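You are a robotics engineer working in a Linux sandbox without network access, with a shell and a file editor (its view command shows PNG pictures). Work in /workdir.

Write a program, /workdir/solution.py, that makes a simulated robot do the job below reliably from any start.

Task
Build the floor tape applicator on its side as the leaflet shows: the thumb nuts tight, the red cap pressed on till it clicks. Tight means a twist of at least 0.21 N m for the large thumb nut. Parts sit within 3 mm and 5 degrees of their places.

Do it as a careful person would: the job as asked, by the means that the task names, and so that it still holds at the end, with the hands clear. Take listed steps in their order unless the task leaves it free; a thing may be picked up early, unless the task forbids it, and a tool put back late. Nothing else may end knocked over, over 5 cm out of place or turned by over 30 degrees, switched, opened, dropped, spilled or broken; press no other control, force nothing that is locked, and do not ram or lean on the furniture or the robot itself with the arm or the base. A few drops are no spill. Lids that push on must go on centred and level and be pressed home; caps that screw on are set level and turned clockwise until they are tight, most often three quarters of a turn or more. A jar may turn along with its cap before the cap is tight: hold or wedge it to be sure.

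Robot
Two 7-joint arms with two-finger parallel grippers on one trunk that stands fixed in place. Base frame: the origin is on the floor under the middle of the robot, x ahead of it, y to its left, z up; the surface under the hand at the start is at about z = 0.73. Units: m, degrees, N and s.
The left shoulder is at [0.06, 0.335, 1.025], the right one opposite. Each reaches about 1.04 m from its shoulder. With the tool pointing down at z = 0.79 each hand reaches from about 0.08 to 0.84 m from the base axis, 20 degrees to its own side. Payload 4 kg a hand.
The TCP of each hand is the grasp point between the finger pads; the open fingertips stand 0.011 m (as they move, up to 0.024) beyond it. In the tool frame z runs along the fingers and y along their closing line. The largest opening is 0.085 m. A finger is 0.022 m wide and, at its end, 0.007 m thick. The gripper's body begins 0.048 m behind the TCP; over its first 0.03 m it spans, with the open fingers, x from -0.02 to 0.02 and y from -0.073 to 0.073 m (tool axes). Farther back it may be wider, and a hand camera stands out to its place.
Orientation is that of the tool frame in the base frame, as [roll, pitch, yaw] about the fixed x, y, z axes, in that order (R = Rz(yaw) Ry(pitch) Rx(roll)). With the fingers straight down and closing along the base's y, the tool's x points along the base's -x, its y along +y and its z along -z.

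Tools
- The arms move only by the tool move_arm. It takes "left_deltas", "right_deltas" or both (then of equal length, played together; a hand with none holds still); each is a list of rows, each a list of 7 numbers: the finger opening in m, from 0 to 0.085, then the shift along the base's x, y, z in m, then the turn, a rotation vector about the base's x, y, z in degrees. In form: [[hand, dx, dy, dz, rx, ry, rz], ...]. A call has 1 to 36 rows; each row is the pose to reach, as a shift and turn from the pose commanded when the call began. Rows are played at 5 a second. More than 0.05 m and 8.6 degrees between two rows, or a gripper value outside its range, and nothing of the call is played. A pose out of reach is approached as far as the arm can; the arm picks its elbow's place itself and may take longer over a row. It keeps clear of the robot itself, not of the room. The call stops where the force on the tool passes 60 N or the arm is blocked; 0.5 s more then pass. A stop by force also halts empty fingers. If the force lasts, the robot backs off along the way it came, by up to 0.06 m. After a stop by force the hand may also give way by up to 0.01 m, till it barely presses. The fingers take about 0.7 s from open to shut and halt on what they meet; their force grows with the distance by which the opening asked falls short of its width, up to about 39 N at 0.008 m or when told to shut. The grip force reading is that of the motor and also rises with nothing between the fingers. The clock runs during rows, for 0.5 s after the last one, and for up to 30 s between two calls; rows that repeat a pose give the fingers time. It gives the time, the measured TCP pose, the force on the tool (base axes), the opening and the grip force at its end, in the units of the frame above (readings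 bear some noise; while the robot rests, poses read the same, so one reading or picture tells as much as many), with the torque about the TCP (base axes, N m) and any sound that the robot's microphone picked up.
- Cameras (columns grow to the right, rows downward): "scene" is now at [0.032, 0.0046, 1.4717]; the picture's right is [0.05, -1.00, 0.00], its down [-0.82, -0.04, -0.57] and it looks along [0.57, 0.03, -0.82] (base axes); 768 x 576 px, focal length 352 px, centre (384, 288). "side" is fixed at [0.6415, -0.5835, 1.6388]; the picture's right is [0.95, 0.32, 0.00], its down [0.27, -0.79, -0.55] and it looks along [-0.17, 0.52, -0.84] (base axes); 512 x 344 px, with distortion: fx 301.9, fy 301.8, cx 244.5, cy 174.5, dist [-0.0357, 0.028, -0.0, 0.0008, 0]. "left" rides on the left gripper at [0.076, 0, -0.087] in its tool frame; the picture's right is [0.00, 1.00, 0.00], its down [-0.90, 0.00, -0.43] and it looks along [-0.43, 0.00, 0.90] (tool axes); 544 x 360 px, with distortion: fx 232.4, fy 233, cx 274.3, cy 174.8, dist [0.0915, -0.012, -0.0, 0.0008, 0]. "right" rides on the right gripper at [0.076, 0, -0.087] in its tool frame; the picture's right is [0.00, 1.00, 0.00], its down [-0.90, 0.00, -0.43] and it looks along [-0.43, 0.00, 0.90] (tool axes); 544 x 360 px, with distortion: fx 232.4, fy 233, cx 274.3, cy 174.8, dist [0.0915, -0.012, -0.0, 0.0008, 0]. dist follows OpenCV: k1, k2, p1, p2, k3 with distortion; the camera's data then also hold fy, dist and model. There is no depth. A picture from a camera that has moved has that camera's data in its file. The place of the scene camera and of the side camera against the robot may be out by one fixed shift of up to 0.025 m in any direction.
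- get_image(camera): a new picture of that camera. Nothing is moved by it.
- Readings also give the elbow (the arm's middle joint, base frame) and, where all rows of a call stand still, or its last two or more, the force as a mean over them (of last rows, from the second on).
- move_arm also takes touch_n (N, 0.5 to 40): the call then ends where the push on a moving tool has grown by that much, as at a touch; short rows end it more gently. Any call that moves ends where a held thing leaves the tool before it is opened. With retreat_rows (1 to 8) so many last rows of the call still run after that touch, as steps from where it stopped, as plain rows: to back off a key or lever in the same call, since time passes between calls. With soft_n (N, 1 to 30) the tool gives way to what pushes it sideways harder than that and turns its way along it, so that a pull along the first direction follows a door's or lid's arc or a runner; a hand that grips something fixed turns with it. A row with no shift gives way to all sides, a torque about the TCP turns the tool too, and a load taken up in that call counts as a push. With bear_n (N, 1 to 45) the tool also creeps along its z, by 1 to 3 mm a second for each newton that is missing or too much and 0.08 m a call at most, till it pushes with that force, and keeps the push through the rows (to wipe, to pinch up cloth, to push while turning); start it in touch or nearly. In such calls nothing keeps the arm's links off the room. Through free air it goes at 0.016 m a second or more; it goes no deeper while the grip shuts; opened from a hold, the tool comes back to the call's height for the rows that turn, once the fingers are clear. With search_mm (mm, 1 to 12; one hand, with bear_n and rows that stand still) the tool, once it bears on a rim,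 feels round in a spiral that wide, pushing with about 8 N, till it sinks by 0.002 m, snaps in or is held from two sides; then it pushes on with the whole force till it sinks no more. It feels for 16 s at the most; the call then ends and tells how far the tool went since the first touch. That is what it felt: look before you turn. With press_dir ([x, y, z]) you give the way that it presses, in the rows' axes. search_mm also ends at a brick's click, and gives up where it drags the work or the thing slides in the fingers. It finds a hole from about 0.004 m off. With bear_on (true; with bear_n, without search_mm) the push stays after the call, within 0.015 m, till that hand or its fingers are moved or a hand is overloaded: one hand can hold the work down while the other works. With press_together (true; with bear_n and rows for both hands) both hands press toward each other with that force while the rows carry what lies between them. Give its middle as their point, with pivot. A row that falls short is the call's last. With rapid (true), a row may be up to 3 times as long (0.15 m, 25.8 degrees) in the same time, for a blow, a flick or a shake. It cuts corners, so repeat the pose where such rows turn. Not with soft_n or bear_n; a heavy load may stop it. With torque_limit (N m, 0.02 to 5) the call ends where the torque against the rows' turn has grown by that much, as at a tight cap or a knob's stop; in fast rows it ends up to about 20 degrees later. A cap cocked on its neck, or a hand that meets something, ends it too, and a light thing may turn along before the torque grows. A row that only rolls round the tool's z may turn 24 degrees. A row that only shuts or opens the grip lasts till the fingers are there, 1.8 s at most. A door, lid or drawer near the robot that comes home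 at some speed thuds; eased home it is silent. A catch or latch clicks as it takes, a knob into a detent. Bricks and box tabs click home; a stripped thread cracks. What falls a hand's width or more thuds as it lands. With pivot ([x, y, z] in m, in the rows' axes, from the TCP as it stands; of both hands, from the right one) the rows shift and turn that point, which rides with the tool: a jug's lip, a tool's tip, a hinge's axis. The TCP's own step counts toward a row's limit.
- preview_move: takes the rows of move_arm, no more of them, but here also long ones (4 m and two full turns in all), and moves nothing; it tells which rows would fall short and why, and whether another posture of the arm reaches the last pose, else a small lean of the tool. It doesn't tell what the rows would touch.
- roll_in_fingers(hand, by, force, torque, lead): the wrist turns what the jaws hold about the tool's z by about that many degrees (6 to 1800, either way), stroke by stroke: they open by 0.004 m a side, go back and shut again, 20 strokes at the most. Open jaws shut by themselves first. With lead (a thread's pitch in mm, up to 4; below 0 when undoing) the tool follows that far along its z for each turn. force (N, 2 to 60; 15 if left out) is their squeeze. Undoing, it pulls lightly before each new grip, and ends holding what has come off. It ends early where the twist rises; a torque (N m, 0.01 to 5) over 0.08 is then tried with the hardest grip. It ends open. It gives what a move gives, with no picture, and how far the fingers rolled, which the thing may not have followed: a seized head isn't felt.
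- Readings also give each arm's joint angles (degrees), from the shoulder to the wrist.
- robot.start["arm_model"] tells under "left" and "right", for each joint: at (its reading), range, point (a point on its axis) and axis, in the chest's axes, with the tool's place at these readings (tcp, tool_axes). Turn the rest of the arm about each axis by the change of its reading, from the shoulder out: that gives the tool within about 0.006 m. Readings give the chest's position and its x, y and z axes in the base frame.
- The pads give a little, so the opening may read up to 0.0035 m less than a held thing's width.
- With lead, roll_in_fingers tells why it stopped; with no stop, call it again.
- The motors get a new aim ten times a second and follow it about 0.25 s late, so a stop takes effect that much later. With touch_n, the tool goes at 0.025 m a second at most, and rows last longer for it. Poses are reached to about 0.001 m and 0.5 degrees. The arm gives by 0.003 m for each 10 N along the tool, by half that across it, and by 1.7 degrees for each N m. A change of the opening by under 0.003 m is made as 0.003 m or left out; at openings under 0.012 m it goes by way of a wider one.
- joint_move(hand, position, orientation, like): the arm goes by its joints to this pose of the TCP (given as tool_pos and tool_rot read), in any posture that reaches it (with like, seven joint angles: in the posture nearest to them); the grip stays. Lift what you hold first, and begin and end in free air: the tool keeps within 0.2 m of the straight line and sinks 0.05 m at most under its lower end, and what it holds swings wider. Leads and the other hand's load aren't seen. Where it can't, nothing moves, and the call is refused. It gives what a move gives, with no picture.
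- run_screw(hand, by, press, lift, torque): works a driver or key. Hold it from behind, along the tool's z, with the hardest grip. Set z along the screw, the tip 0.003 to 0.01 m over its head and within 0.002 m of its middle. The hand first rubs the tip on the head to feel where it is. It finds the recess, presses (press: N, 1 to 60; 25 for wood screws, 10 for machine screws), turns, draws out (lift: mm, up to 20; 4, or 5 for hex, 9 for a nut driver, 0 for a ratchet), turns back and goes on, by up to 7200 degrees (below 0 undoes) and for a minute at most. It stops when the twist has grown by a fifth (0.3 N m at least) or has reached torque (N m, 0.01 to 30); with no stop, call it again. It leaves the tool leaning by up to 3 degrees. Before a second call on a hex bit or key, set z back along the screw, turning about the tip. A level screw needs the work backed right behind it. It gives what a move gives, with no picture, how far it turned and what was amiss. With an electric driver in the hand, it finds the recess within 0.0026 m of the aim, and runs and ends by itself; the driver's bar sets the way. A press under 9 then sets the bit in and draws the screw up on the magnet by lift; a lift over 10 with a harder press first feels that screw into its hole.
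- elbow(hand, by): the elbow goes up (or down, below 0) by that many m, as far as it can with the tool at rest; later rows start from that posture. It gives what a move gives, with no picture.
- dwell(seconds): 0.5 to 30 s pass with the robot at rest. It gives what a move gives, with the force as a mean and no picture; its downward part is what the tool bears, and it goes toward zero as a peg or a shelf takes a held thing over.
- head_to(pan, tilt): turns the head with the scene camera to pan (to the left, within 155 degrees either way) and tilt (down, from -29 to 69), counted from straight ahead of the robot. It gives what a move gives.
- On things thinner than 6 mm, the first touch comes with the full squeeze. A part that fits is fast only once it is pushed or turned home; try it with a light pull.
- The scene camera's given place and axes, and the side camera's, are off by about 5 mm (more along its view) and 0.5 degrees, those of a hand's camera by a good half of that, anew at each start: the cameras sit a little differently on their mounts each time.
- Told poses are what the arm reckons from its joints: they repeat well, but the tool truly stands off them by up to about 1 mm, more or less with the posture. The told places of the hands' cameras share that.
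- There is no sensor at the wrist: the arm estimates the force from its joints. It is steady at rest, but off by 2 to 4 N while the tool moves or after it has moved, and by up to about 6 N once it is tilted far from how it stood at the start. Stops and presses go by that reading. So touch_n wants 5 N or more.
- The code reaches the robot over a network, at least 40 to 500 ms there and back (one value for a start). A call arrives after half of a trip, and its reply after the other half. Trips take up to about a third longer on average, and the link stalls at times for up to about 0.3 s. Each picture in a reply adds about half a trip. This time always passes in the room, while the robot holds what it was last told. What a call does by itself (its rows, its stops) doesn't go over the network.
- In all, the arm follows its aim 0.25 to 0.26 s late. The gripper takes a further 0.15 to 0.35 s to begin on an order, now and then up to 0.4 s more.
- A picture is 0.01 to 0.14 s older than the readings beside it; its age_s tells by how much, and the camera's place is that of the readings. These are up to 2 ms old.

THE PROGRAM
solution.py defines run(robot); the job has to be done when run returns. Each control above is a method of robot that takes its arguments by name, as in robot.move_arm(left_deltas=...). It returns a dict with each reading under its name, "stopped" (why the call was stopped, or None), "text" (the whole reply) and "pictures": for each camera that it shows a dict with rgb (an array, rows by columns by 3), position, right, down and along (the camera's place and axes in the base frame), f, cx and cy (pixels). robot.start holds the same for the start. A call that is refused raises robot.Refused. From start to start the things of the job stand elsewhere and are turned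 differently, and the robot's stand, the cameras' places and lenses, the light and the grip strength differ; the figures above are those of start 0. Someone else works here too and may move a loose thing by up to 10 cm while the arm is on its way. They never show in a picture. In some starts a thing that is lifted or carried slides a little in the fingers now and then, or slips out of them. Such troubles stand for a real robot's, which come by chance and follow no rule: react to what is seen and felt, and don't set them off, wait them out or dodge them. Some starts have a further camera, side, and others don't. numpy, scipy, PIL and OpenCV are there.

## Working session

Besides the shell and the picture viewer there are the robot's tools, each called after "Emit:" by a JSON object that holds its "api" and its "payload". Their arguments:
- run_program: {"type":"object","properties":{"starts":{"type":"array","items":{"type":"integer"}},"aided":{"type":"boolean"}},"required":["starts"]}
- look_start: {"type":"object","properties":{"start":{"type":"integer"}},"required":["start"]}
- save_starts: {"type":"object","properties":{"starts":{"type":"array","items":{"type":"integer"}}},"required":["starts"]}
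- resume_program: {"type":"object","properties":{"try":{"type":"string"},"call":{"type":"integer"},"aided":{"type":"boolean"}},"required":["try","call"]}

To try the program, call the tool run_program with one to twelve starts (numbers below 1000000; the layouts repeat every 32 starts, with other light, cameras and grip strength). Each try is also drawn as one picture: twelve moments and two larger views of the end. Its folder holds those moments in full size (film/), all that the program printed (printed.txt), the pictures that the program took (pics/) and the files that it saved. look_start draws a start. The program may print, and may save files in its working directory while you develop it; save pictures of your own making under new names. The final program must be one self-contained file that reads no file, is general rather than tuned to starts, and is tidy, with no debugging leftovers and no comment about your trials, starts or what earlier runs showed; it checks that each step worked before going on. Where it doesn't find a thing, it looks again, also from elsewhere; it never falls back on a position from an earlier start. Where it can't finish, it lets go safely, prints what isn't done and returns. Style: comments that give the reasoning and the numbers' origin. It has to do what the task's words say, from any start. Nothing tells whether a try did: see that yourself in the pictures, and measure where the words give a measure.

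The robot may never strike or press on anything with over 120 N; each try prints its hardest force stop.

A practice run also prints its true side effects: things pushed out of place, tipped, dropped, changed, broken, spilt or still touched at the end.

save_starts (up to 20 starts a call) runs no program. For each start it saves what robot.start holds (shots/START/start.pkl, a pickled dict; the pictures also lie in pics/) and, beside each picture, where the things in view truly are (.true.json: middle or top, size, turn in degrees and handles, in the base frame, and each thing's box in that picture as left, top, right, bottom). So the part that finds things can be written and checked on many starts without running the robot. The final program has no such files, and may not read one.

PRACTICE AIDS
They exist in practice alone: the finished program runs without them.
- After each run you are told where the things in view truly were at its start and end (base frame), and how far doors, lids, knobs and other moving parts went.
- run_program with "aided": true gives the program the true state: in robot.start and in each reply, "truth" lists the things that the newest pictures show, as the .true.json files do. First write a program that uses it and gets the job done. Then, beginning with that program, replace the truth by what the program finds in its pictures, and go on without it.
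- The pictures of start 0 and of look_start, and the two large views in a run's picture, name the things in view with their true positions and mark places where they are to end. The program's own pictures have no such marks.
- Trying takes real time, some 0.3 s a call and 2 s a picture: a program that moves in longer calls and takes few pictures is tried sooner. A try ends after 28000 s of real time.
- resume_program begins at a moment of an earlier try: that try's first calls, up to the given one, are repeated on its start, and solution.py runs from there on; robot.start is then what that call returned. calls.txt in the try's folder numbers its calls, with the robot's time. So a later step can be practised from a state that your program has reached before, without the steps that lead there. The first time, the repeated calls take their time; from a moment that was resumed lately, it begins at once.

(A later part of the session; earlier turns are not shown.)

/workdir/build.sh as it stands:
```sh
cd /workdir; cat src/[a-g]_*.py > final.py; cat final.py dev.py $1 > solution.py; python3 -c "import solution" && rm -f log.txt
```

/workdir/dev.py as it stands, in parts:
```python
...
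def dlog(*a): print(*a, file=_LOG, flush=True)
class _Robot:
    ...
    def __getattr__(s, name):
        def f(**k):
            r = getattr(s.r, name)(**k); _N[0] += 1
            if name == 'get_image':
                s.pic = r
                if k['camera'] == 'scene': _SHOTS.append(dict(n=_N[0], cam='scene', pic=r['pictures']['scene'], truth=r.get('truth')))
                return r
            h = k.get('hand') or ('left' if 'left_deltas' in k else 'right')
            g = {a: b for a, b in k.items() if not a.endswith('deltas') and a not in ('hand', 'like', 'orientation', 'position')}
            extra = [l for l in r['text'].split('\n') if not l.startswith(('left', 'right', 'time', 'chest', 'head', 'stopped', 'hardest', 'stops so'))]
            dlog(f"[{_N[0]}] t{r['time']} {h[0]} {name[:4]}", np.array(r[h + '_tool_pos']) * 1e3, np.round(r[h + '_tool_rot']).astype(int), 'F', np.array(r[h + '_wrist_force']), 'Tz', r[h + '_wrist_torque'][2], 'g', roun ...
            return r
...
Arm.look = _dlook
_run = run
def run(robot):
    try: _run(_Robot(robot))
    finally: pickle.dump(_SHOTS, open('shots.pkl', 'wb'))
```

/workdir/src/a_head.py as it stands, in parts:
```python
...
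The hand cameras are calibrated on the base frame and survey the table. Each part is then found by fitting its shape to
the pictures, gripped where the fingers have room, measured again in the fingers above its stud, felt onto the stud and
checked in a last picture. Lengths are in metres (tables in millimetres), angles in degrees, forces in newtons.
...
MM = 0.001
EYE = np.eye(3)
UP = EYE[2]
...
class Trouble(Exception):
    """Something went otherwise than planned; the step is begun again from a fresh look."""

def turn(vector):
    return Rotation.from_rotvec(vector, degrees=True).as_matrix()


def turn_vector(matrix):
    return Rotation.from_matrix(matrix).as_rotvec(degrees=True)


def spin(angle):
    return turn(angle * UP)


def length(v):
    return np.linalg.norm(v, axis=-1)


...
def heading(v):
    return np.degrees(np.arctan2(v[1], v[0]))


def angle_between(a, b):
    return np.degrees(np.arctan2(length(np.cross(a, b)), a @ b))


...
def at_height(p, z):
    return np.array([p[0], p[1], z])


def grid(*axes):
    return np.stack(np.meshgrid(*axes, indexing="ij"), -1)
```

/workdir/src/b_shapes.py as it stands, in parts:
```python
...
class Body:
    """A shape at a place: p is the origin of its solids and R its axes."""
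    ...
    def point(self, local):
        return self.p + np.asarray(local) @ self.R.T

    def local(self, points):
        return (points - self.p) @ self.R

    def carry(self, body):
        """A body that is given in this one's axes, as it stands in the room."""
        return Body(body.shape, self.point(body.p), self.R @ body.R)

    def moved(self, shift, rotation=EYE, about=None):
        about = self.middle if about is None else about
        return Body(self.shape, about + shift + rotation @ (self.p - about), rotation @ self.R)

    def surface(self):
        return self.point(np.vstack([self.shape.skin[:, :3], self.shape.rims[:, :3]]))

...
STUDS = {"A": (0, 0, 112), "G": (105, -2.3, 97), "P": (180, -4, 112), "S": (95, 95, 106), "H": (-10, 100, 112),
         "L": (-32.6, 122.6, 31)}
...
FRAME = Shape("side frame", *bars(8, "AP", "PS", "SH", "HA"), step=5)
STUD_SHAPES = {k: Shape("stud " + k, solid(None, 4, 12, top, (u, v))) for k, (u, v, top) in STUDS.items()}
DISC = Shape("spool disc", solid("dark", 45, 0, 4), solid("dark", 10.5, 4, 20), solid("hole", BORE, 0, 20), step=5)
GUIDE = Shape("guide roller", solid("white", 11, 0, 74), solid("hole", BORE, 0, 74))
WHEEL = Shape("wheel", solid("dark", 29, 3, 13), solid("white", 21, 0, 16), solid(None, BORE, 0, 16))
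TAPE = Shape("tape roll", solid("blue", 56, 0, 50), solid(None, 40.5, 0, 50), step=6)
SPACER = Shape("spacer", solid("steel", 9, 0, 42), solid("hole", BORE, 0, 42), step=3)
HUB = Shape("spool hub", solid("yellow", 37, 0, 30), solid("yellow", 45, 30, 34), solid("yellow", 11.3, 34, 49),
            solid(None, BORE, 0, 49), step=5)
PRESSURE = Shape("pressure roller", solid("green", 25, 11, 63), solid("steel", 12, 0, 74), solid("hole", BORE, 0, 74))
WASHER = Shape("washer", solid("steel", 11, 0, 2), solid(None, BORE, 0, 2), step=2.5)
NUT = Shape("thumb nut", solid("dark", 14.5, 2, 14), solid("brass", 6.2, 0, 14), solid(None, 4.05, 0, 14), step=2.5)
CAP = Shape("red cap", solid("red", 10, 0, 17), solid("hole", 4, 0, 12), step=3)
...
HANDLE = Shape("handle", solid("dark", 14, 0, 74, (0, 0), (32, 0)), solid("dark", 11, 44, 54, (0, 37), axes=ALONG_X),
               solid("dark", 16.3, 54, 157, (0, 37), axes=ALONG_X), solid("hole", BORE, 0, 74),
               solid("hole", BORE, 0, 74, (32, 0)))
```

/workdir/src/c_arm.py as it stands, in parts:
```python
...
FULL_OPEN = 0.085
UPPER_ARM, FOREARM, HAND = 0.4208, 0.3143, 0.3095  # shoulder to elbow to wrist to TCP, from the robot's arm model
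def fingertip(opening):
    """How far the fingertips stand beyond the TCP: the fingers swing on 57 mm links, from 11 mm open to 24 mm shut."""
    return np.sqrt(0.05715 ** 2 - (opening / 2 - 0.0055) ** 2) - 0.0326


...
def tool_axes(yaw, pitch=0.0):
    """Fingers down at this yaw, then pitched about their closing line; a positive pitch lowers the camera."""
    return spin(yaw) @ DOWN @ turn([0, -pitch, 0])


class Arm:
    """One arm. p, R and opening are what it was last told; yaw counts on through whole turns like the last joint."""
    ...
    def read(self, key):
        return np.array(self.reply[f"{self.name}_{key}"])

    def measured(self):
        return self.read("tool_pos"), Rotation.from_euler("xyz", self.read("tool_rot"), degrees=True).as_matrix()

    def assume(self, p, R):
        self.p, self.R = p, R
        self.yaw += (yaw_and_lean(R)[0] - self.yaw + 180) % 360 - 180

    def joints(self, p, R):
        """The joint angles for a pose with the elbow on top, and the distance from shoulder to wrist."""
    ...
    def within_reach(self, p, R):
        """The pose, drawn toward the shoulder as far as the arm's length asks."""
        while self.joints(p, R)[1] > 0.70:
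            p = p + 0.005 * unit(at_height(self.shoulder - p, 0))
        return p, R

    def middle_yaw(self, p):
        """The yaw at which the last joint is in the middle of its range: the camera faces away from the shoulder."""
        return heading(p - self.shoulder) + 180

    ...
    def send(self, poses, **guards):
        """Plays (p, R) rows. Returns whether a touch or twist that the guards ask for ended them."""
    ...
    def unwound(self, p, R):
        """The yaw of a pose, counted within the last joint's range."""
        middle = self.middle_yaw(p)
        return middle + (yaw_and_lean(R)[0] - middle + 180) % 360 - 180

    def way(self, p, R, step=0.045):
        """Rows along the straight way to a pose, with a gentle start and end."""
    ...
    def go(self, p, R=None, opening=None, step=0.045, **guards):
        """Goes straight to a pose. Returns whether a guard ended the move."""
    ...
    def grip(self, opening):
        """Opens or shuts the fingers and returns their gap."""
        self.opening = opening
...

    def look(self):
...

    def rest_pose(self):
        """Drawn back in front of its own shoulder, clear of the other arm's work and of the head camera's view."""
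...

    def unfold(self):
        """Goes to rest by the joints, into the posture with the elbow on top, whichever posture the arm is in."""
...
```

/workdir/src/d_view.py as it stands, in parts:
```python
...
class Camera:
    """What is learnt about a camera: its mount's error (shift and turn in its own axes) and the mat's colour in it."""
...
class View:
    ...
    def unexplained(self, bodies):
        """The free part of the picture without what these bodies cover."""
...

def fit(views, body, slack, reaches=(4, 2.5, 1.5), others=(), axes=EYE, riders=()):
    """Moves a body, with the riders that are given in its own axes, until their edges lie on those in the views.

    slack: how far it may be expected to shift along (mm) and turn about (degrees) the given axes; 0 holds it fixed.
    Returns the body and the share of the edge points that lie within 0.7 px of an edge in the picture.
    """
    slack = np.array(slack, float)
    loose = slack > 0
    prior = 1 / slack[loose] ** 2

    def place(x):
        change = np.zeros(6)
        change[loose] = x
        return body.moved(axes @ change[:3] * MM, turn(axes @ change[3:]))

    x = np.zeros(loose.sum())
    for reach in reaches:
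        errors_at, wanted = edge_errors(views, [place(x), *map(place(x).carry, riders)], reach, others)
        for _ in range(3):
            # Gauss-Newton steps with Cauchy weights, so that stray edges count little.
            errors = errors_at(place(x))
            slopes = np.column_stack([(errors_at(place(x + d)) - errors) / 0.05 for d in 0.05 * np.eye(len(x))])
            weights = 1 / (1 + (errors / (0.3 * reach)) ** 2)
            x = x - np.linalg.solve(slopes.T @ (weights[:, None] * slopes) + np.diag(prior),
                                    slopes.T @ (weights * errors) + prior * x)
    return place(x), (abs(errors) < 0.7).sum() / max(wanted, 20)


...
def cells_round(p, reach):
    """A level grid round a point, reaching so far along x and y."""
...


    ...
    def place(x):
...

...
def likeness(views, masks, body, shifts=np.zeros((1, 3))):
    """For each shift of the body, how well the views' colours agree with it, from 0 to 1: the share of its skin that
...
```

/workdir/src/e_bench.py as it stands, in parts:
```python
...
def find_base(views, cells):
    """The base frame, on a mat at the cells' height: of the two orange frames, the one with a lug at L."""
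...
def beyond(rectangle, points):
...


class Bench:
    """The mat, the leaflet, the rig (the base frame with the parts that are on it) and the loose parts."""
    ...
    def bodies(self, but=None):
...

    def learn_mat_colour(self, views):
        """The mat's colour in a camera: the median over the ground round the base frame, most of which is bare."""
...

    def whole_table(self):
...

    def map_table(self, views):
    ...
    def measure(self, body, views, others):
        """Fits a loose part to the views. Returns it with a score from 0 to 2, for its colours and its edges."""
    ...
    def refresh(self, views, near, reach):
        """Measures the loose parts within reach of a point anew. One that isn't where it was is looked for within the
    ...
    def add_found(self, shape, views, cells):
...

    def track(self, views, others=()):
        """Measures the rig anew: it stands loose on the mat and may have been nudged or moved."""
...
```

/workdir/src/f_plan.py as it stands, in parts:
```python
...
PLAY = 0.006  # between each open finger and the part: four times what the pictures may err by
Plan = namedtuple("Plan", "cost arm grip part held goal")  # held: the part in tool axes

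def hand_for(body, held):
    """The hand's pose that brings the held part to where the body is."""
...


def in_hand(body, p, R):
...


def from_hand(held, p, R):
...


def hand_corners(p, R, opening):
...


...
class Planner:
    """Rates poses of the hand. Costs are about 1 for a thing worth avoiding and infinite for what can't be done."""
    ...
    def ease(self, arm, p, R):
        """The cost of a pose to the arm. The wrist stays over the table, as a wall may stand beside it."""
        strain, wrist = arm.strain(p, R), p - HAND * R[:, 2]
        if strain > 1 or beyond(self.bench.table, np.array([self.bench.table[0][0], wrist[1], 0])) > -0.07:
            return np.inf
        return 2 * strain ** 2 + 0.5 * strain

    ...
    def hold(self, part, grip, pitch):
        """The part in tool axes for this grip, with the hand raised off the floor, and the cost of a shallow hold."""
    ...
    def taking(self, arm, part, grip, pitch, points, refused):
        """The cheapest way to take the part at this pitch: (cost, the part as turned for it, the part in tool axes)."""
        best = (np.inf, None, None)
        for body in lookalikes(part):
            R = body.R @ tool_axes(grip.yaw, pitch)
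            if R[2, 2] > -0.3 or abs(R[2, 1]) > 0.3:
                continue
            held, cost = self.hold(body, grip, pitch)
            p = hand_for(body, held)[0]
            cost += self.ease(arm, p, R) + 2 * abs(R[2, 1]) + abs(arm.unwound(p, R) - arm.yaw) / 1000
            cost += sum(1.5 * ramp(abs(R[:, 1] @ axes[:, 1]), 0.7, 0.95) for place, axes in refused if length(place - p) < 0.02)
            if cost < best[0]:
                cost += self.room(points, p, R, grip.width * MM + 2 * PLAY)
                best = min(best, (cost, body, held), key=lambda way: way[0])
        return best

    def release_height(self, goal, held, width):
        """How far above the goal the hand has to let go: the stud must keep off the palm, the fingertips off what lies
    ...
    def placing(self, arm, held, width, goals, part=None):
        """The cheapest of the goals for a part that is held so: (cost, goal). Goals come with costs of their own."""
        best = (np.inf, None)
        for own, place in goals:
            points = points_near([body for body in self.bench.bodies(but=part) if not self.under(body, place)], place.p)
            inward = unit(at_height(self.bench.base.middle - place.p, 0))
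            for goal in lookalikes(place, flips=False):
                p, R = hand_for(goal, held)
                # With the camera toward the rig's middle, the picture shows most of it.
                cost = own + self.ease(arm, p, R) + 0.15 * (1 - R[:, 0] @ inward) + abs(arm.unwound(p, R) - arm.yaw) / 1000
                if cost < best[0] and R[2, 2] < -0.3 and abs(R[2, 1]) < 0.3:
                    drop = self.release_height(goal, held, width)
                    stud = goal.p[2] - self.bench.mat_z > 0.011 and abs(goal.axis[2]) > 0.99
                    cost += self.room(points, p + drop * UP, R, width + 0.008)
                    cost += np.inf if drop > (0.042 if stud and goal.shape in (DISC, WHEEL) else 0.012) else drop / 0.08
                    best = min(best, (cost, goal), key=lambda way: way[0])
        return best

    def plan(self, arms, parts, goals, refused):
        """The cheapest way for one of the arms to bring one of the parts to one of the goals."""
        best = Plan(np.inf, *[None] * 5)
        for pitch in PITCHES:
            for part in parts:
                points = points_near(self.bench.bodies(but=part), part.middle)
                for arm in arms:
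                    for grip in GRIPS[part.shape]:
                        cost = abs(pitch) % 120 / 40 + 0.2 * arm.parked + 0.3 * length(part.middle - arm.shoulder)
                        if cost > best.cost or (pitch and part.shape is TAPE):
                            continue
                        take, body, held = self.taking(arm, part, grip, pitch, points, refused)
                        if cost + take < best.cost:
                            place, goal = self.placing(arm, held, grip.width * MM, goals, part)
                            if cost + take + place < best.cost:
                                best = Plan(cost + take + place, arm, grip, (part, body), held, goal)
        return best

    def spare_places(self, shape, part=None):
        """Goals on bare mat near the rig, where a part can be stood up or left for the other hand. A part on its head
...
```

```bash
cd /workdir && python3 - <<'E'
s=open('src/f_plan.py').read()
s=s.replace('Plan = namedtuple("Plan", "cost arm grip part held goal")  # held: the part in tool axes',
 '# part: as the bench knows it; body: the same, turned to suit the hand; held: the part in tool axes.\nPlan = namedtuple("Plan", "cost arm grip pitch part body held goal")')
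s=s.replace("Plan(np.inf, *[None] * 5)","Plan(np.inf, *[None] * 7)").replace("arm, grip, (part, body), held, goal)","arm, grip, pitch, part, body, held, goal)")
s=s.replace('''        """The cost of a pose to the arm. The wrist stays over the table, as a wall may stand beside it."""
        strain, wrist = arm.strain(p, R), p - HAND * R[:, 2]
        if strain > 1 or beyond(self.bench.table, np.array([self.bench.table[0][0], wrist[1], 0])) > -0.07:
            return np.inf
''','''        """The cost of a pose to the arm. The wrist stays over the table, as a wall may stand beside it, and off the
        place where the other hand rests."""
        strain, wrist, table = arm.strain(p, R), p - HAND * R[:, 2], self.bench.table
        other = arm.rest_pose()[0] * [1, -1, 1]
        if (strain > 1 or beyond(table, np.array([table[0][0], wrist[1], 0])) > -0.07
                or min(length((p - other)[:2]), length((wrist - other)[:2])) < 0.25):
            return np.inf
''')
s=s.replace('''                cost = own + self.ease(arm, p, R) + 0.15 * (1 - R[:, 0] @ inward) + abs(arm.unwound(p, R) - arm.yaw) / 1000
''','''                cost = own + 0.15 * (1 - R[:, 0] @ inward) + abs(arm.unwound(p, R) - arm.yaw) / 1000
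                stud = goal.p[2] - self.bench.mat_z > 0.011 and abs(goal.axis[2]) > 0.99
                cost += max(self.ease(arm, p, R), self.ease(arm, p + stud * (self.bench.mat_z + OVER_ALL - goal.p[2]) * UP, R))
''').replace('''                    stud = goal.p[2] - self.bench.mat_z > 0.011 and abs(goal.axis[2]) > 0.99
                    cost += self.room''','''                    cost += self.room''')
s=s.replace("PLAY = ","OVER_ALL = 0.135  # above the mat: clear of the longest stud with a nut on its end\nPLAY = ")
open('src/f_plan.py','w').write(s)
E
cat > src/g_job.py <<'E'


# ----------------------------------------------------------------------------------------------------------------------
# The job
# ----------------------------------------------------------------------------------------------------------------------

# The leaflet's steps 2 to 8, in order: the part, its stud, and its underside above the mat in mm, which is the sum of
# what lies under it. In step 1 the base frame is laid down, studs up, as it already lies.
Step = namedtuple("Step", "shape stud seat")
STEPS = [Step(DISC, "S", 12), Step(GUIDE, "G", 12), Step(WHEEL, "A", 12),
         Step(TAPE, "S", 16), Step(SPACER, "A", 28),
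         Step(HUB, "S", 36), Step(WHEEL, "A", 70),
         Step(HANDLE, "H", 12), Step(PRESSURE, "P", 12),
         Step(FRAME, "A", 86),
         Step(WASHER, "A", 94), Step(WASHER, "P", 94), Step(WASHER, "H", 94),
         Step(CAP, "S", 94), Step(NUT, "A", 96), Step(NUT, "P", 96), Step(NUT, "H", 96)]
FREE_TRAVEL = {NUT: 0.008, CAP: 0.006}  # how far above their seats these meet the thread or the catch
LEAD = 0.00125  # an M8 thread's pitch
TIGHT = 0.30  # N m: the 0.21 asked for, with room for the reading's error of about 0.06


def seat_of(step):
    """The part at its place, in the base frame's axes. The handle's second hole goes on the pin L."""
    toward_pin = heading(np.subtract(STUDS["L"], STUDS["H"]))
    return Body(step.shape, np.array([*STUDS[step.stud][:2], step.seat]) * MM, spin(toward_pin * (step.shape is HANDLE)))


class Job:
    def __init__(self, robot):
        self.robot = robot
        self.arms = [Arm(robot, "left"), Arm(robot, "right")]
        self.arm = self.arms[0]
        self.bench = self.planner = None
        self.held, self.width = None, 0.0  # the part in the working hand, in tool axes, and its width between the pads
        self.last_seen = None  # where the part of the present step was last known to be

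    # Getting about ----------------------------------------------------------------------------------------------------

    def safe_height(self, R):
        """The TCP's height at which the hand and what it holds pass over everything on the mat."""
        points = hand_corners(0, R, 0) if self.held is None else np.vstack([hand_corners(0, R, 0), self.held.surface() @ R.T])
        return self.bench.mat_z + OVER_ALL - points[:, 2].min()

    def rise(self, height=None):
        """Goes straight up, and leans toward the shoulder only after the first 40 mm, if the arm is too short."""
        arm, height = self.arm, height or self.safe_height(self.arm.R)
        if height - arm.p[2] > 0.002:
            top = at_height(arm.p, height)
            if arm.strain(top, arm.R) > 1 and arm.joints(top, arm.R)[1] > 0.7:
                arm.go(at_height(arm.p, min(height, arm.p[2] + 0.04)))
                top = arm.within_reach(top, arm.R)[0]
            arm.go(top, step=0.03)

    def travel(self, arm, p, R, opening=None):
        """Goes over the top of everything to above the pose, with the other arm out of the way."""
        if arm is not self.arm:
            self.park()
            self.arm = arm
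        height = max(self.safe_height(arm.R), self.safe_height(R))
        self.rise(height)
        p = at_height(p, max(p[2], height))
        arm.go(*(arm.within_reach(p, R) if arm.strain(p, R) > 1 else (p, R)), opening)

    def park(self):
        if not self.arm.parked:
            self.travel(self.arm, *self.arm.rest_pose(), FULL_OPEN)
            self.arm.parked = True

    def look_from(self, arm, offset, yaw, pitch=0, centre=None):
        """A picture from a place relative to the rig's middle on the mat. y and yaw count toward the arm's own side."""
        centre = at_height(self.bench.base.middle if centre is None else centre, self.bench.mat_z)
        R = tool_axes(yaw * arm.side, pitch)
        self.travel(arm, *arm.within_reach(centre + np.array(offset) * [1, arm.side, 1], R), FULL_OPEN)
        return arm.look()

    # Looking round ----------------------------------------------------------------------------------------------------

    def find_rig(self):
        """A first, rough place for the base frame, from the head camera."""
        cells = cells_round(np.array([0.55, 0, 0.73 + MAT_THICKNESS]), (0.35, 0.6))
        for pan, tilt in ((0, 55), (25, 50), (-25, 50), (0, 40), (0, 68)):
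            self.robot.head_to(pan=pan, tilt=tilt)
            base = find_base([View(self.robot.get_image(camera="scene")["pictures"]["scene"], Camera())], cells)
            if base:
                self.bench = Bench(base)
                self.planner = Planner(self.bench)
                return
        raise Trouble("the base frame is nowhere to be seen")

    def calibrate(self, arm):
        """Turning the hand shows the camera's sideways error, pitching it the error along the fingers."""
        bench = self.bench
        for height in (0.18, 0.21, 0.16):
            views = [self.look_from(arm, (0, -0.03, height + 0.04), 90)]
            bench.base = find_base(views, cells_round(at_height(bench.base.middle, bench.mat_z), 0.25)) or bench.base
            views += [self.look_from(arm, (0, 0, height), yaw, pitch) for yaw, pitch in ((90, 22), (90, -20), (180, 0), (270, 0))]
            base, score = calibrate(arm.camera, views, bench.base)
            if score > 0.7:
                bench.base = base
                bench.learn_mat_colour(views)
                return views
        raise Trouble(f"the {arm.name} camera can't be calibrated")

    def sweep(self, arm, further=0.0):
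        """Overlapping pictures of the arm's half of the table, from three sides."""
        return [self.look_from(arm, (x * (1 + 5 * further), y + further, 0.21), yaw) for x, y, yaw in
                ((0.09, 0.18, 270), (0.09, 0.34, 270), (0.04, 0.34, 180), (-0.02, 0.34, 90), (-0.02, 0.18, 90))]

    def survey(self):
        views, heights = [], []
        for arm in self.arms:
            views += self.calibrate(arm)
            heights.append(self.bench.base.p[2])
            self.bench.mat_z = np.mean(heights)
            views += self.sweep(arm)
        self.bench.map_table(views)
        self.take_stock(views, self.bench.whole_table())

    def take_stock(self, views, cells):
        """Looks for each part that is neither on the rig nor known to lie somewhere."""
        bench = self.bench
        for shape in RESTS:
            known = [body.shape for body in bench.loose + bench.mounted].count(shape)
            for _ in range([step.shape for step in STEPS].count(shape) - known):
                if not bench.add_found(shape, views, cells):
                    break

    def parts_like(self, shape):
        """The loose parts of this kind. If none is known: looks round where it was last, then all over the table."""
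        bench = self.bench
        near = bench.base.middle if self.last_seen is None else self.last_seen
        arm = self.arms[int(near[1] < bench.base.middle[1])]
        searches = [lambda: [self.look_from(arm, (0, 0, 0.22), yaw, centre=near) for yaw in (100, 180, 260)]]
        searches += [lambda a=a, f=f: [self.look_from(a, (0, 0, 0.22), 270)] + self.sweep(a, f) for f in (0, 0.08)
                     for a in (arm, *(other for other in self.arms if other is not arm))]
        for search in searches:
            if any(body.shape is shape for body in bench.loose):
                break
            views = search()
            bench.refresh(views, near, 1.0)
            self.take_stock(views, bench.whole_table())
        parts = [body for body in bench.loose if body.shape is shape]
        if not parts:
            raise Lost(f"no {shape.name} is to be found")
        return parts

    # Taking a part ----------------------------------------------------------------------------------------------------

    def choose(self, step, refused):
        """A plan straight to the stud or, where that is much worse, to a spare place. Returns it and which it is."""
        parts = self.parts_like(step.shape)
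        goal = self.bench.base.carry(seat_of(step)).moved(FREE_TRAVEL.get(step.shape, 0) * UP)
        plan = self.planner.plan(self.arms, parts, [(0, goal)], refused)
        for part in parts if plan.cost > 4 else ():
            spare = self.planner.plan(self.arms, [part], self.planner.spare_places(step.shape, part), refused)
            if spare.cost + 2 < plan.cost:
                return spare, False
        if np.isinf(plan.cost):
            self.bench.loose.remove(parts[0])  # it may have been seen wrongly
            raise Trouble(f"there is no room to grip the {step.shape.name}")
        return plan, True

    def fetch(self, step, refused):
        """Takes the step's part so that it can go on its stud, standing it up or handing it over on the way if need be."""
        aim = view = None
        for _ in range(14):
            plan, direct = self.choose(step, refused)
            p, R = hand_for(plan.body, plan.held)
            self.last_seen = plan.part.middle
            if view and plan.arm is self.arm and length(plan.part.middle - aim) < 0.02:
                self.take(plan, view, refused)
                if direct:
                    return plan.goal
                self.set_down(plan.goal)
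                view = None
            else:
                self.travel(plan.arm, p, R, min(plan.grip.width * MM + 0.03, FULL_OPEN))
                aim, view = plan.part.middle, plan.arm.look()
                self.bench.refresh([view], aim, 0.14)
        raise Trouble(f"the {step.shape.name} doesn't stay where it was seen")

    def take(self, plan, view, refused):
        arm, bench, name = plan.arm, self.bench, plan.part.shape.name
        width, (p, R) = plan.grip.width * MM, hand_for(plan.body, plan.held)
        if length(turn_vector(R @ arm.R.T)) > 8 or length((p - arm.p)[:2]) > 0.025:
            self.travel(arm, p, R)
        # A last look from just above, as it may have been moved meanwhile.
        over = plan.body.surface()[:, 2].max() + 0.012 - hand_corners(p, R, width)[:, 2].min()
        arm.go(p + over * UP, R, width + 2 * PLAY, step=0.03)
        close = arm.look()
        body, score = bench.measure(plan.body, [close], bench.bodies(but=plan.part))
        if score < FOUND or length(body.middle - plan.body.middle) > 0.008:
            bench.refresh([close], plan.body.middle, 0.0)
            raise Trouble(f"the {name} isn't where it was")
        body = bench.measure(plan.body, [view, close], bench.bodies(but=plan.part))[0]
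        held = self.planner.hold(body, plan.grip, plan.pitch)[0]
        p, R = hand_for(body, held)
        arm.go(p + (over - 0.008) * UP, R)
        if arm.go(p, step=0.004, touch_n=8):
            if arm.p[2] - p[2] > 0.002:
                refused.append((p, R))
                raise Trouble(f"a finger met something beside the {name}")
            arm.go(p + 0.001 * UP)
        gap = arm.grip(0.0)
        if not width - 0.005 < gap < width + 0.003:  # the pads give by up to 3.5 mm
            arm.grip(width + 2 * PLAY)
            refused.append((p, R))
            raise Trouble(f"the fingers shut to {gap / MM:.0f} mm on the {name}")
        bench.loose.remove(plan.part)
        self.held, self.width = in_hand(body, arm.p, arm.R), width
        arm.go(arm.p + 0.012 * UP, step=0.004)

    def holding(self):
        return self.held is not None and abs(self.arm.read("finger_gap") - self.width) < 0.006

    def part_in_hand(self):
        return from_hand(self.held, self.arm.p, self.arm.R)

    def measure_held(self, view):
        """Fits the part in the fingers. The pads fix it across their faces; along them it may have slid or turned."""
        arm, body = self.arm, self.part_in_hand()
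        self.last_seen = body.middle
        if not self.holding():
            raise Trouble(f"the {body.shape.name} has slipped out")
        # The tape roll and the side frame are held beside their weight, and droop.
        droop, twist = (4 if body.shape in (TAPE, FRAME) else 0.7), 1.5 * (body.shape in (HANDLE, FRAME))
        pads = arm.p + (fingertip(self.width) - 0.006) * arm.R[:, 2]

        def judged(body, slack):
            body, edges = fit([view], body, slack, axes=arm.R, about=pads)
            return body, edges + likeness([view], [view.free], body)[0]

        # One picture tells distance poorly, so the hold as it was gripped is kept unless another fits clearly better.
        best, score = judged(body, (1.5, 0.7, 0.4, droop, 2, twist))
        shifts = grid(np.arange(-12, 13, 2), [0], np.arange(-6, 17, 2)).reshape(-1, 3) * MM @ arm.R.T
        guesses = []
        for angle in range(-40, 41, 8):
            turned = body.moved(0, turn(angle * arm.R[:, 1]), pads)
            scores = likeness([view], [view.free], turned, shifts) - 3 * length(shifts)
            guesses.append((scores.max() - abs(angle) / 800, turned.moved(shifts[scores.argmax()])))
        for guess in [best] + [guess for _, guess in sorted(guesses, key=lambda guess: -guess[0])[:3]]:
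            other, other_score = judged(guess, (4, 0.7, 4, droop, 8, twist))
            if other_score - 0.12 > score:
                best, score = other, other_score - 0.12
        self.held = in_hand(best, arm.p, arm.R)
        return score

    def lower(self, goal, height, step, force):
        """Takes the held part down to so far above the goal. Returns how far above that a touch stopped it, or None."""
        p, R = hand_for(goal, self.held)
        if self.arm.go(p + height * UP, R, step=step, touch_n=force):
            return self.arm.p[2] - p[2] - height
        return None

    def lower_and_let_go(self, goal):
        """Down to the goal's height, or as near as the hand gets, and by feel over the last 4 mm."""
        drop = self.planner.release_height(goal, self.held, self.width)
        if self.part_in_hand().p[2] - goal.p[2] < drop + 0.006 or self.lower(goal, drop + 0.004, 0.005, 10) is None:
            self.lower(goal, drop or -0.0015, 0.001, 6)
        self.let_go()

    def let_go(self):
        self.last_seen, self.held = self.part_in_hand().middle, None
        self.arm.grip(min(self.width + 0.008, FULL_OPEN))

    def set_down(self, goal):
        p, R = hand_for(goal, self.held)
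        self.travel(self.arm, p, R)
        self.arm.go(p + 0.03 * UP, R, step=0.03)
        self.measure_held(self.arm.look())
        self.lower_and_let_go(goal)
        self.bench.loose.append(goal)
        self.rise()

    # Putting it on ----------------------------------------------------------------------------------------------------

    def aim(self, step, goal):
        """Looks at the part and the rig in one picture, so that the camera's errors cancel. Returns the goal anew."""
        bench, arm = self.bench, self.arm
        view, before, base = arm.look(), self.held, bench.base
        self.measure_held(view)
        bench.track([view], [self.part_in_hand()])
        goal = bench.base.carry(Body(goal.shape, base.local(goal.p), base.R.T @ goal.R))
        if angle_between(before.axis, self.held.axis) > 6 or length(before.p - self.held.p) > 0.008:
            cost, goal = self.planner.placing(arm, self.held, self.width, [(0, goal)])
            if np.isinf(cost):
                raise Trouble(f"the {step.shape.name} has slid too far in the fingers")
        return goal

    def put_on(self, step, goal):
        arm = self.arm

        def tip():
            return self.bench.base.p[2] + STUDS[step.stud][2] * MM - goal.p[2]

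        for attempt in range(6):
            p, R = hand_for(goal, self.held)
            if attempt == 0 or length((p - arm.p)[:2]) > 0.02 or length(turn_vector(R @ arm.R.T)) > 10:
                self.travel(arm, p, R)
                goal = self.aim(step, goal)
                self.travel(arm, *hand_for(goal, self.held)) if length((hand_for(goal, self.held)[0] - arm.p)[:2]) > 0.02 else None
            p, R = hand_for(goal, self.held)
            arm.go(p + (tip() + 0.006) * UP, R, step=0.005)
            before = self.part_in_hand().p
            goal = self.aim(step, goal)
            if length(hand_for(goal, self.held)[0] - p) > 0.004:
                continue
            p, R = hand_for(goal, self.held)
            arm.go(p + (tip() + 0.003) * UP, R, step=0.002)
            # The stud's chamfer takes up 1.5 mm. A stop within 4 mm of its end means that the part sits on it.
            depth = min(0.007, tip() - 0.002)
            short = self.lower(goal, tip() - depth, 0.001, 6)
            if short is not None and depth - short < 0.003 and step.shape is not TAPE:
                # The touch tells the part's height in the fingers, which the picture tells least well.
                self.held = in_hand(self.part_in_hand().moved((depth - short - 0.0005) * UP), arm.p, arm.R)
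                if attempt == 0 or not self.feel_for_stud():
                    continue
                goal = goal.moved(at_height(self.part_in_hand().p - goal.p, 0))
            self.lower_and_let_go(goal)
            return
        raise Trouble(f"the {step.shape.name} doesn't go on its stud")

    def feel_for_stud(self):
        arm, before = self.arm, self.arm.p
        arm.send([(arm.p, arm.R)] * 3, bear_n=7, search_mm=4, press_dir=[0, 0, -1])
        return before[2] - arm.p[2] > 0.003

    def look_at_seat(self, step):
        """Looks for the step's part along its stud. Returns it in the base frame's axes, or None."""
        bench = self.bench
        seat = bench.base.carry(seat_of(step))
        view = self.arm.look()
        bench.track([view], [seat])
        seat, rig = bench.base.carry(seat_of(step)), bench.rig()
        mask = view.unexplained([body for body in rig if body.shape in STUD_SHAPES.values()])
        shifts = np.arange(0, STUDS[step.stud][2] - step.seat, 2)[:, None] * MM * UP
        hung = seat.moved(shifts[likeness([view], [mask], seat, shifts).argmax()])
        best = (None, FOUND)
        for guess, slack, bias in ((seat, (5, 5, 0.5) if step.shape is TAPE else (0.5, 0.5, 3), 0),
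                                   (hung, (5, 5, 4) if step.shape is TAPE else (0.5, 0.5, 4), -0.1)):
            body, edges = fit([view], guess, (*slack, 0, 0, 2 * (step.shape is HANDLE)), others=rig)
            score = edges + likeness([view], [mask], body)[0] + bias
            if score > best[1]:
                best = Body(body.shape, bench.base.local(body.p), bench.base.R.T @ body.R), score
        return best[0]

    def check_seat(self, step):
        """Whether the part is on its stud and down on its seat; a nut or the cap need only be on the stud's end."""
        body, seat = self.look_at_seat(step), seat_of(step)
        if body is None:
            return False
        if length((body.p - seat.p)[:2]) < 0.002 and body.p[2] - seat.p[2] < 0.0025 + 1.4 * FREE_TRAVEL.get(step.shape, 0):
            self.bench.mounted.append(body if step.shape in FREE_TRAVEL or step.shape is TAPE else seat)
            return True
        self.bench.loose.append(self.bench.base.carry(body))
        return False

    # Making fast ------------------------------------------------------------------------------------------------------

    def over_stud(self, step, height):
        return self.bench.base.point(np.array([*STUDS[step.stud][:2], height]) * MM)

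    def handiest_arm(self, step):
        """The arm that best reaches the stud with its fingers straight down."""
        p = self.over_stud(step, 160)
        return min(self.arms, key=lambda arm: self.planner.ease(arm, p, tool_axes(arm.middle_yaw(p))) + 0.2 * arm.parked)

    def twist(self):
        """The clockwise twist on the nut, as a mean over a second at rest."""
        self.arm.send([(self.arm.p, self.arm.R)] * 5)
        return float(self.arm.read("wrist_torque")[2])

    def tighten(self, step):
        """Turns the nut clockwise in strokes of 260 degrees till it takes the twist."""
        bench, arm, width = self.bench, self.handiest_arm(step), 0.029
        # The fingertips stay 3 mm over the nut's seat, so that the pads hold it over all of its way down.
        height = step.seat + 3 + fingertip(width) / MM
        start = arm.middle_yaw(self.over_stud(step, height)) + 130
        self.travel(arm, self.over_stud(step, height), tool_axes(start), width + 0.012)
        idle = []
        for _ in range(16):  # the thread is some 7 turns long
            # A grip beside the nut's axis would drag the rig round, so the rig is measured before each stroke.
            bench.track([arm.look()])
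            p = self.over_stud(step, height)
            if length((p - arm.p)[:2]) > 0.005:
                self.travel(arm, p, tool_axes(start))
                continue
            if arm.go(p, step=0.004, touch_n=10):
                raise Trouble("a finger met something beside the nut")
            if not width - 0.005 < arm.grip(0.0) < width + 0.003:
                raise Lost(f"the nut on {step.stud} isn't between the fingers")
            while arm.yaw > start - 255:
                yaws = np.arange(arm.yaw - 10, start - 266, -10)
                if not arm.send([(p - (start - yaw) / 360 * LEAD * UP, tool_axes(yaw)) for yaw in yaws], torque_limit=0.22):
                    idle.append(self.twist())
                    if idle[-1] < 0.15:
                        break
                    idle.pop()
                # The reading has a bias from the joints' friction, which the free strokes have shown.
                zero, twist = np.median(idle + [0.05]), self.twist()
                for _ in range(10):
                    if twist - zero > TIGHT or twist - zero < 0.08:
                        break
                    arm.send([(arm.p, tool_axes(arm.yaw - 4))])
                    twist = self.twist()
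                # 40 degrees on from a first twist only a grip that slips at its limit shows less than that.
                if twist - zero > 0.23:
                    arm.grip(width + 0.012)
                    return
            arm.grip(width + 0.012)
            arm.send([(p, tool_axes(yaw)) for yaw in np.linspace(arm.yaw, start, 15)[1:]])
        raise Trouble(f"the nut on {step.stud} doesn't get tight")

    def press_cap(self, step):
        """Presses on the cap with shut fingers till it clicks, or with more than the 45 N that a push fit may need."""
        arm = self.handiest_arm(step)
        top = step.seat + (CAP.height + fingertip(0)) / MM
        self.travel(arm, self.over_stud(step, top + 25), tool_axes(arm.middle_yaw(self.over_stud(step, top)) + 60), 0.0)
        self.bench.track([arm.look()])
        arm.go(self.over_stud(step, top + 16))
        arm.go(self.over_stud(step, top), step=0.002, touch_n=6)
        for force in (20, 32, 45):
            arm.send([(arm.p, arm.R)] * 8, bear_n=force)
            if "click" in arm.reply["text"]:
                return

    def make_fast(self, step):
        (self.tighten if step.shape is NUT else self.press_cap)(step)
        self.rise()
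        self.arm.grip(0.05)
        self.bench.mounted.pop()
        body = self.look_at_seat(step)
        self.bench.mounted.append(body or seat_of(step))
        if body is None or body.p[2] - step.seat * MM > 0.0025:
            raise Trouble(f"the {step.shape.name} on {step.stud} isn't home")

    # The whole --------------------------------------------------------------------------------------------------------

    def recover(self):
        """Gets the hand empty and up in free air. What it still holds is put on bare mat."""
        arm = self.arm
        arm.assume(*arm.measured())
        if self.holding():
            self.rise()
            cost, goal = self.planner.placing(arm, self.held, self.width, self.planner.spare_places(self.held.shape))
            if np.isfinite(cost):
                self.set_down(goal)
            else:
                self.lay_down()
        elif self.held is not None:
            self.last_seen, self.held = self.part_in_hand().middle, None
        if arm.opening == 0:
            arm.grip(min(float(arm.read("finger_gap")) + 0.01, FULL_OPEN))
        self.rise()

    def lay_down(self):
        """Lowers the held part as it hangs onto bare mat, and leaves it to be found again."""
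        arm = self.arm
        spot = min((goal.middle for _, goal in self.planner.spare_places(self.held.shape)), key=lambda p: length(p - arm.shoulder))
        self.travel(arm, arm.p + at_height(spot - self.part_in_hand().middle, 0), arm.R)
        arm.go(arm.p - (self.part_in_hand().surface()[:, 2].min() - self.bench.mat_z + 0.005) * UP, step=0.004, touch_n=7)
        self.let_go()

    def do(self, number, step):
        refused, upset = [], False
        for _ in range(8):
            try:
                if upset:
                    self.recover()
                if len(self.bench.mounted) <= number:
                    self.put_on(step, self.fetch(step, refused))
                    self.rise()
                    if not self.check_seat(step):
                        raise Trouble(f"the {step.shape.name} isn't on its seat")
                if step.shape in FREE_TRAVEL:
                    self.make_fast(step)
                return
            except Trouble as trouble:
                print(f"{step.shape.name} on {step.stud}: {trouble}")
                upset = True
        raise Lost(f"the {step.shape.name} couldn't be put on {step.stud}")

    def run(self):
        done = 0
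        try:
            for arm in self.arms:
                arm.unfold()
            self.find_rig()
            self.survey()
            for step in STEPS:
                self.do(done, step)
                done += 1
        except (Trouble, Lost) as trouble:
            print(f"Stopped: {trouble}. Not done: " + ", ".join(f"{s.shape.name} on {s.stud}" for s in STEPS[done:]))
        else:
            print("The applicator is built.")
        for action in (self.recover, self.park) if self.bench else ():
            try:
                action()
            except Trouble as trouble:
                print(f"While withdrawing: {trouble}")


def run(robot):
    Job(robot).run()
E
python3 - <<'E'
s=open('/workdir/src/a_head.py').read()
s=s.replace('''def turn(vector)''','''class Lost(Exception):
    """The job can't go on."""


def turn(vector)''')
open('/workdir/src/a_head.py','w').write(s)
s=open('/workdir/src/d_view.py').read()
s=s.replace("axes=EYE, riders=()):","axes=EYE, about=None, riders=()):").replace("turn(axes @ change[3:]))","turn(axes @ change[3:]), about)")
open('/workdir/src/d_view.py','w').write(s)
s=open('/workdir/src/g_job.py').read()
s=s.replace("            before = self.part_in_hand().p\n","")
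open('/workdir/src/g_job.py','w').write(s)
s=open('/workdir/dev.py').read()
s=s.replace("_run = run\n",'''def _desc(b): return 'None' if b is None else f"{b.shape.name} {np.round(b.middle*1e3,1)} ax{np.round(b.axis,2).tolist()}"
def _truth(name, p):
    T=[t for t in (_SHOTS[-1]['truth'] or []) if name.split()[-1] in t['name']]
    if not T: return ''
    t=min(T,key=lambda t:length(np.array(t['centre'])-p)); return f"err {np.round((p-t['centre'])*1e3,1)} T{t['tilt']} y{t['yaw']}"
def _wrap(cls, name, after):
    f=getattr(cls,name)
    def g(self,*a,**k):
        t0=_t.process_time(); r=f(self,*a,**k); dlog('   #',name,after(self,a,r),f'({_t.process_time()-t0:.1f}s)'); return r
    setattr(cls,name,g)
def _note(**k): _SHOTS[-1].setdefault('notes',[]).append(k)
def _pack(b): return (b.shape.name,b.p,b.R)
_wrap(Bench,'add_found',lambda s,a,r:(a[0].name,r and _desc(s.loose[-1])))
def _tr(s,a,r):
    _note(track=[_pack(b) for b in s.rig()],others=[_pack(b) for b in (a[1] if len(a)>1 else [])])
    return f"{np.round(s.base.p*1e3,1)} {heading(s.base.R[:,0]):.2f} q{r:.2f} "+_truth('chassis',s.base.point([0.0737,0.0593,0.056]))
_wrap(Bench,'track',_tr)
def _mh(s,a,r):
    b=s.part_in_hand(); _note(held=_pack(b))
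    return f"q{r:.2f} {np.round(s.held.p*1e3,1)} ax{np.round(s.held.axis,3).tolist()} "+_truth(b.shape.name,b.middle)
_wrap(Job,'measure_held',_mh)
_wrap(Job,'choose',lambda s,a,r:f"{_desc(r[0].part)} {r[0].arm.name} pitch {r[0].pitch} cost {r[0].cost:.2f} direct {r[1]} "+_truth(r[0].part.shape.name,r[0].part.middle))
_wrap(Job,'take',lambda s,a,r:f"held {np.round(s.held.p*1e3,1)} ax{np.round(s.held.axis,3).tolist()}")
_wrap(Job,'look_at_seat',lambda s,a,r:r and (_note(held=_pack(s.bench.base.carry(r))),np.round((r.p-seat_of(a[0]).p)*1e3,1),_truth(r.shape.name,s.bench.base.carry(r).middle))[1:])
_wrap(Job,'twist',lambda s,a,r:r)
_wrap(Job,'calibrate',lambda s,a,r:(np.round(s.bench.base.p*1e3,1),np.round(a[0].camera.mount*[1e3,1e3,1e3,57.3,57.3,57.3],1)))
_do=Job.do
def _ddo(self,n,step):
    dlog(f'=== {n} {step.shape.name} {step.stud} call {_N[0]} t{self.arm.reply["time"]}')
    _STATE[_N[0]]=dict(n=n,base=_pack(self.bench.base),mounted=[_pack(b) for b in self.bench.mounted],loose=[_pack(b) for b in self.bench.loose],mat_z=self.bench.mat_z,arm=self.arm.name,
        cams=[(a.camera.mount,a.camera.mat,a.p,a.R,a.yaw,a.opening,a.parked) for a in self.arms],geo=(self.bench.mat,self.bench.table,self.bench.bare if n==0 else None),leaf=[(b.shape.solids[0].b[1],b.p,b.R) for b in self.bench.leaflet])
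    _do(self,n,step)
    if n==globals().get('STOP_AFTER'): raise Lost('dev stop')
Job.do=_ddo; _STATE={}
_print=print
def print(*a,**k):
    _print(*a,**k)
    if 'file' not in k: dlog('!!!',*a)
_run = run
''').replace("finally: pickle.dump(_SHOTS, open('shots.pkl', 'wb'))","finally: pickle.dump(_SHOTS, open('shots.pkl', 'wb')); pickle.dump(_STATE, open('state.pkl', 'wb'))")
open('/workdir/dev.py','w').write(s)
E
echo "STOP_AFTER=4" > stop.py; ./build.sh stop.py; wc -l final.py
```

```text
1605 final.py
```

Emit:
{"api": "run_program", "payload": {"starts": [0], "aided": true}}

```text
start 0: the program ran to its end; ended at 24 s after 14 calls; force stops 0; side effects: none; picture: runs/013_start0/film.png
truly, at the start (base frame, m): applicator wheel middle [0.72, 0.432, 0.743], turned -86.0 degrees; applicator wheel middle [0.682, 0.314, 0.748], turned -172.0 degrees; axle spacer middle [0.686, 0.247, 0.761], turned -58.0 degrees; pressure roller middle [0.442, -0.18, 0.777], turned 92.0 degrees; guide roller middle [0.381, -0.235, 0.777], turned 75.0 degrees; spool disc middle [0.578, -0.23, 0.75], turned -90.0 degrees; blue court tape roll middle [0.425, -0.363, 0.765], turned -4.0 degrees; spool hub middle [0.625, -0.384, 0.765], turned 79.0 degrees; applicator handle middle [0.573, 0.364, 0.777], turned -90.0 degrees; side frame middle [0.446, 0.345, 0.752], turned -90.0 degrees; steel washer middle [0.668, 0.005, 0.749], turned -90.0 degrees; steel washer middle [0.668, -0.05, 0.749], turned -90.0 degrees; steel washer middle [0.668, -0.105, 0.749], turned -90.0 degrees; large thumb nut middle [0.605, 0.039, 0.747], turned 105.0 degrees; large thumb nut middle [0.656, -0.215, 0.747], turned 109.0 degrees; large thumb nut middle [0.668, -0.301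, 0.747], turned -90.0 degrees
truly, at the end (base frame, m): applicator wheel middle [0.72, 0.432, 0.743], turned -86.0 degrees; applicator wheel middle [0.682, 0.314, 0.748], turned -172.0 degrees; axle spacer middle [0.686, 0.247, 0.761], turned -58.0 degrees; pressure roller middle [0.442, -0.18, 0.777], turned 92.0 degrees; guide roller middle [0.381, -0.235, 0.777], turned 75.0 degrees; spool disc middle [0.578, -0.23, 0.75], turned -90.0 degrees; blue court tape roll middle [0.425, -0.363, 0.765], turned -4.0 degrees; spool hub middle [0.625, -0.384, 0.765], turned 79.0 degrees; applicator handle middle [0.573, 0.364, 0.777], turned -90.0 degrees; side frame middle [0.446, 0.345, 0.752], turned -90.0 degrees; steel washer middle [0.668, 0.005, 0.749], turned -90.0 degrees; steel washer middle [0.668, -0.05, 0.749], turned -90.0 degrees; steel washer middle [0.668, -0.105, 0.749], turned -90.0 degrees; large thumb nut middle [0.605, 0.039, 0.747], turned 105.0 degrees; large thumb nut middle [0.656, -0.215, 0.747], turned 109.0 degrees; large thumb nut middle [0.668, -0.301, 0.747], turned -90.0 degrees
Stopped: the base frame is nowhere to be seen. Not done: spool disc on S, guide roller on G, wheel on A, tape roll on S, spacer on A, spool hub on S, wheel on A, handle on H, pressure roller on P, side frame on A, washer on A, washer on P, washer on H, red cap on S, thumb nut on A, thumb nut on P, thumb nut on H
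```

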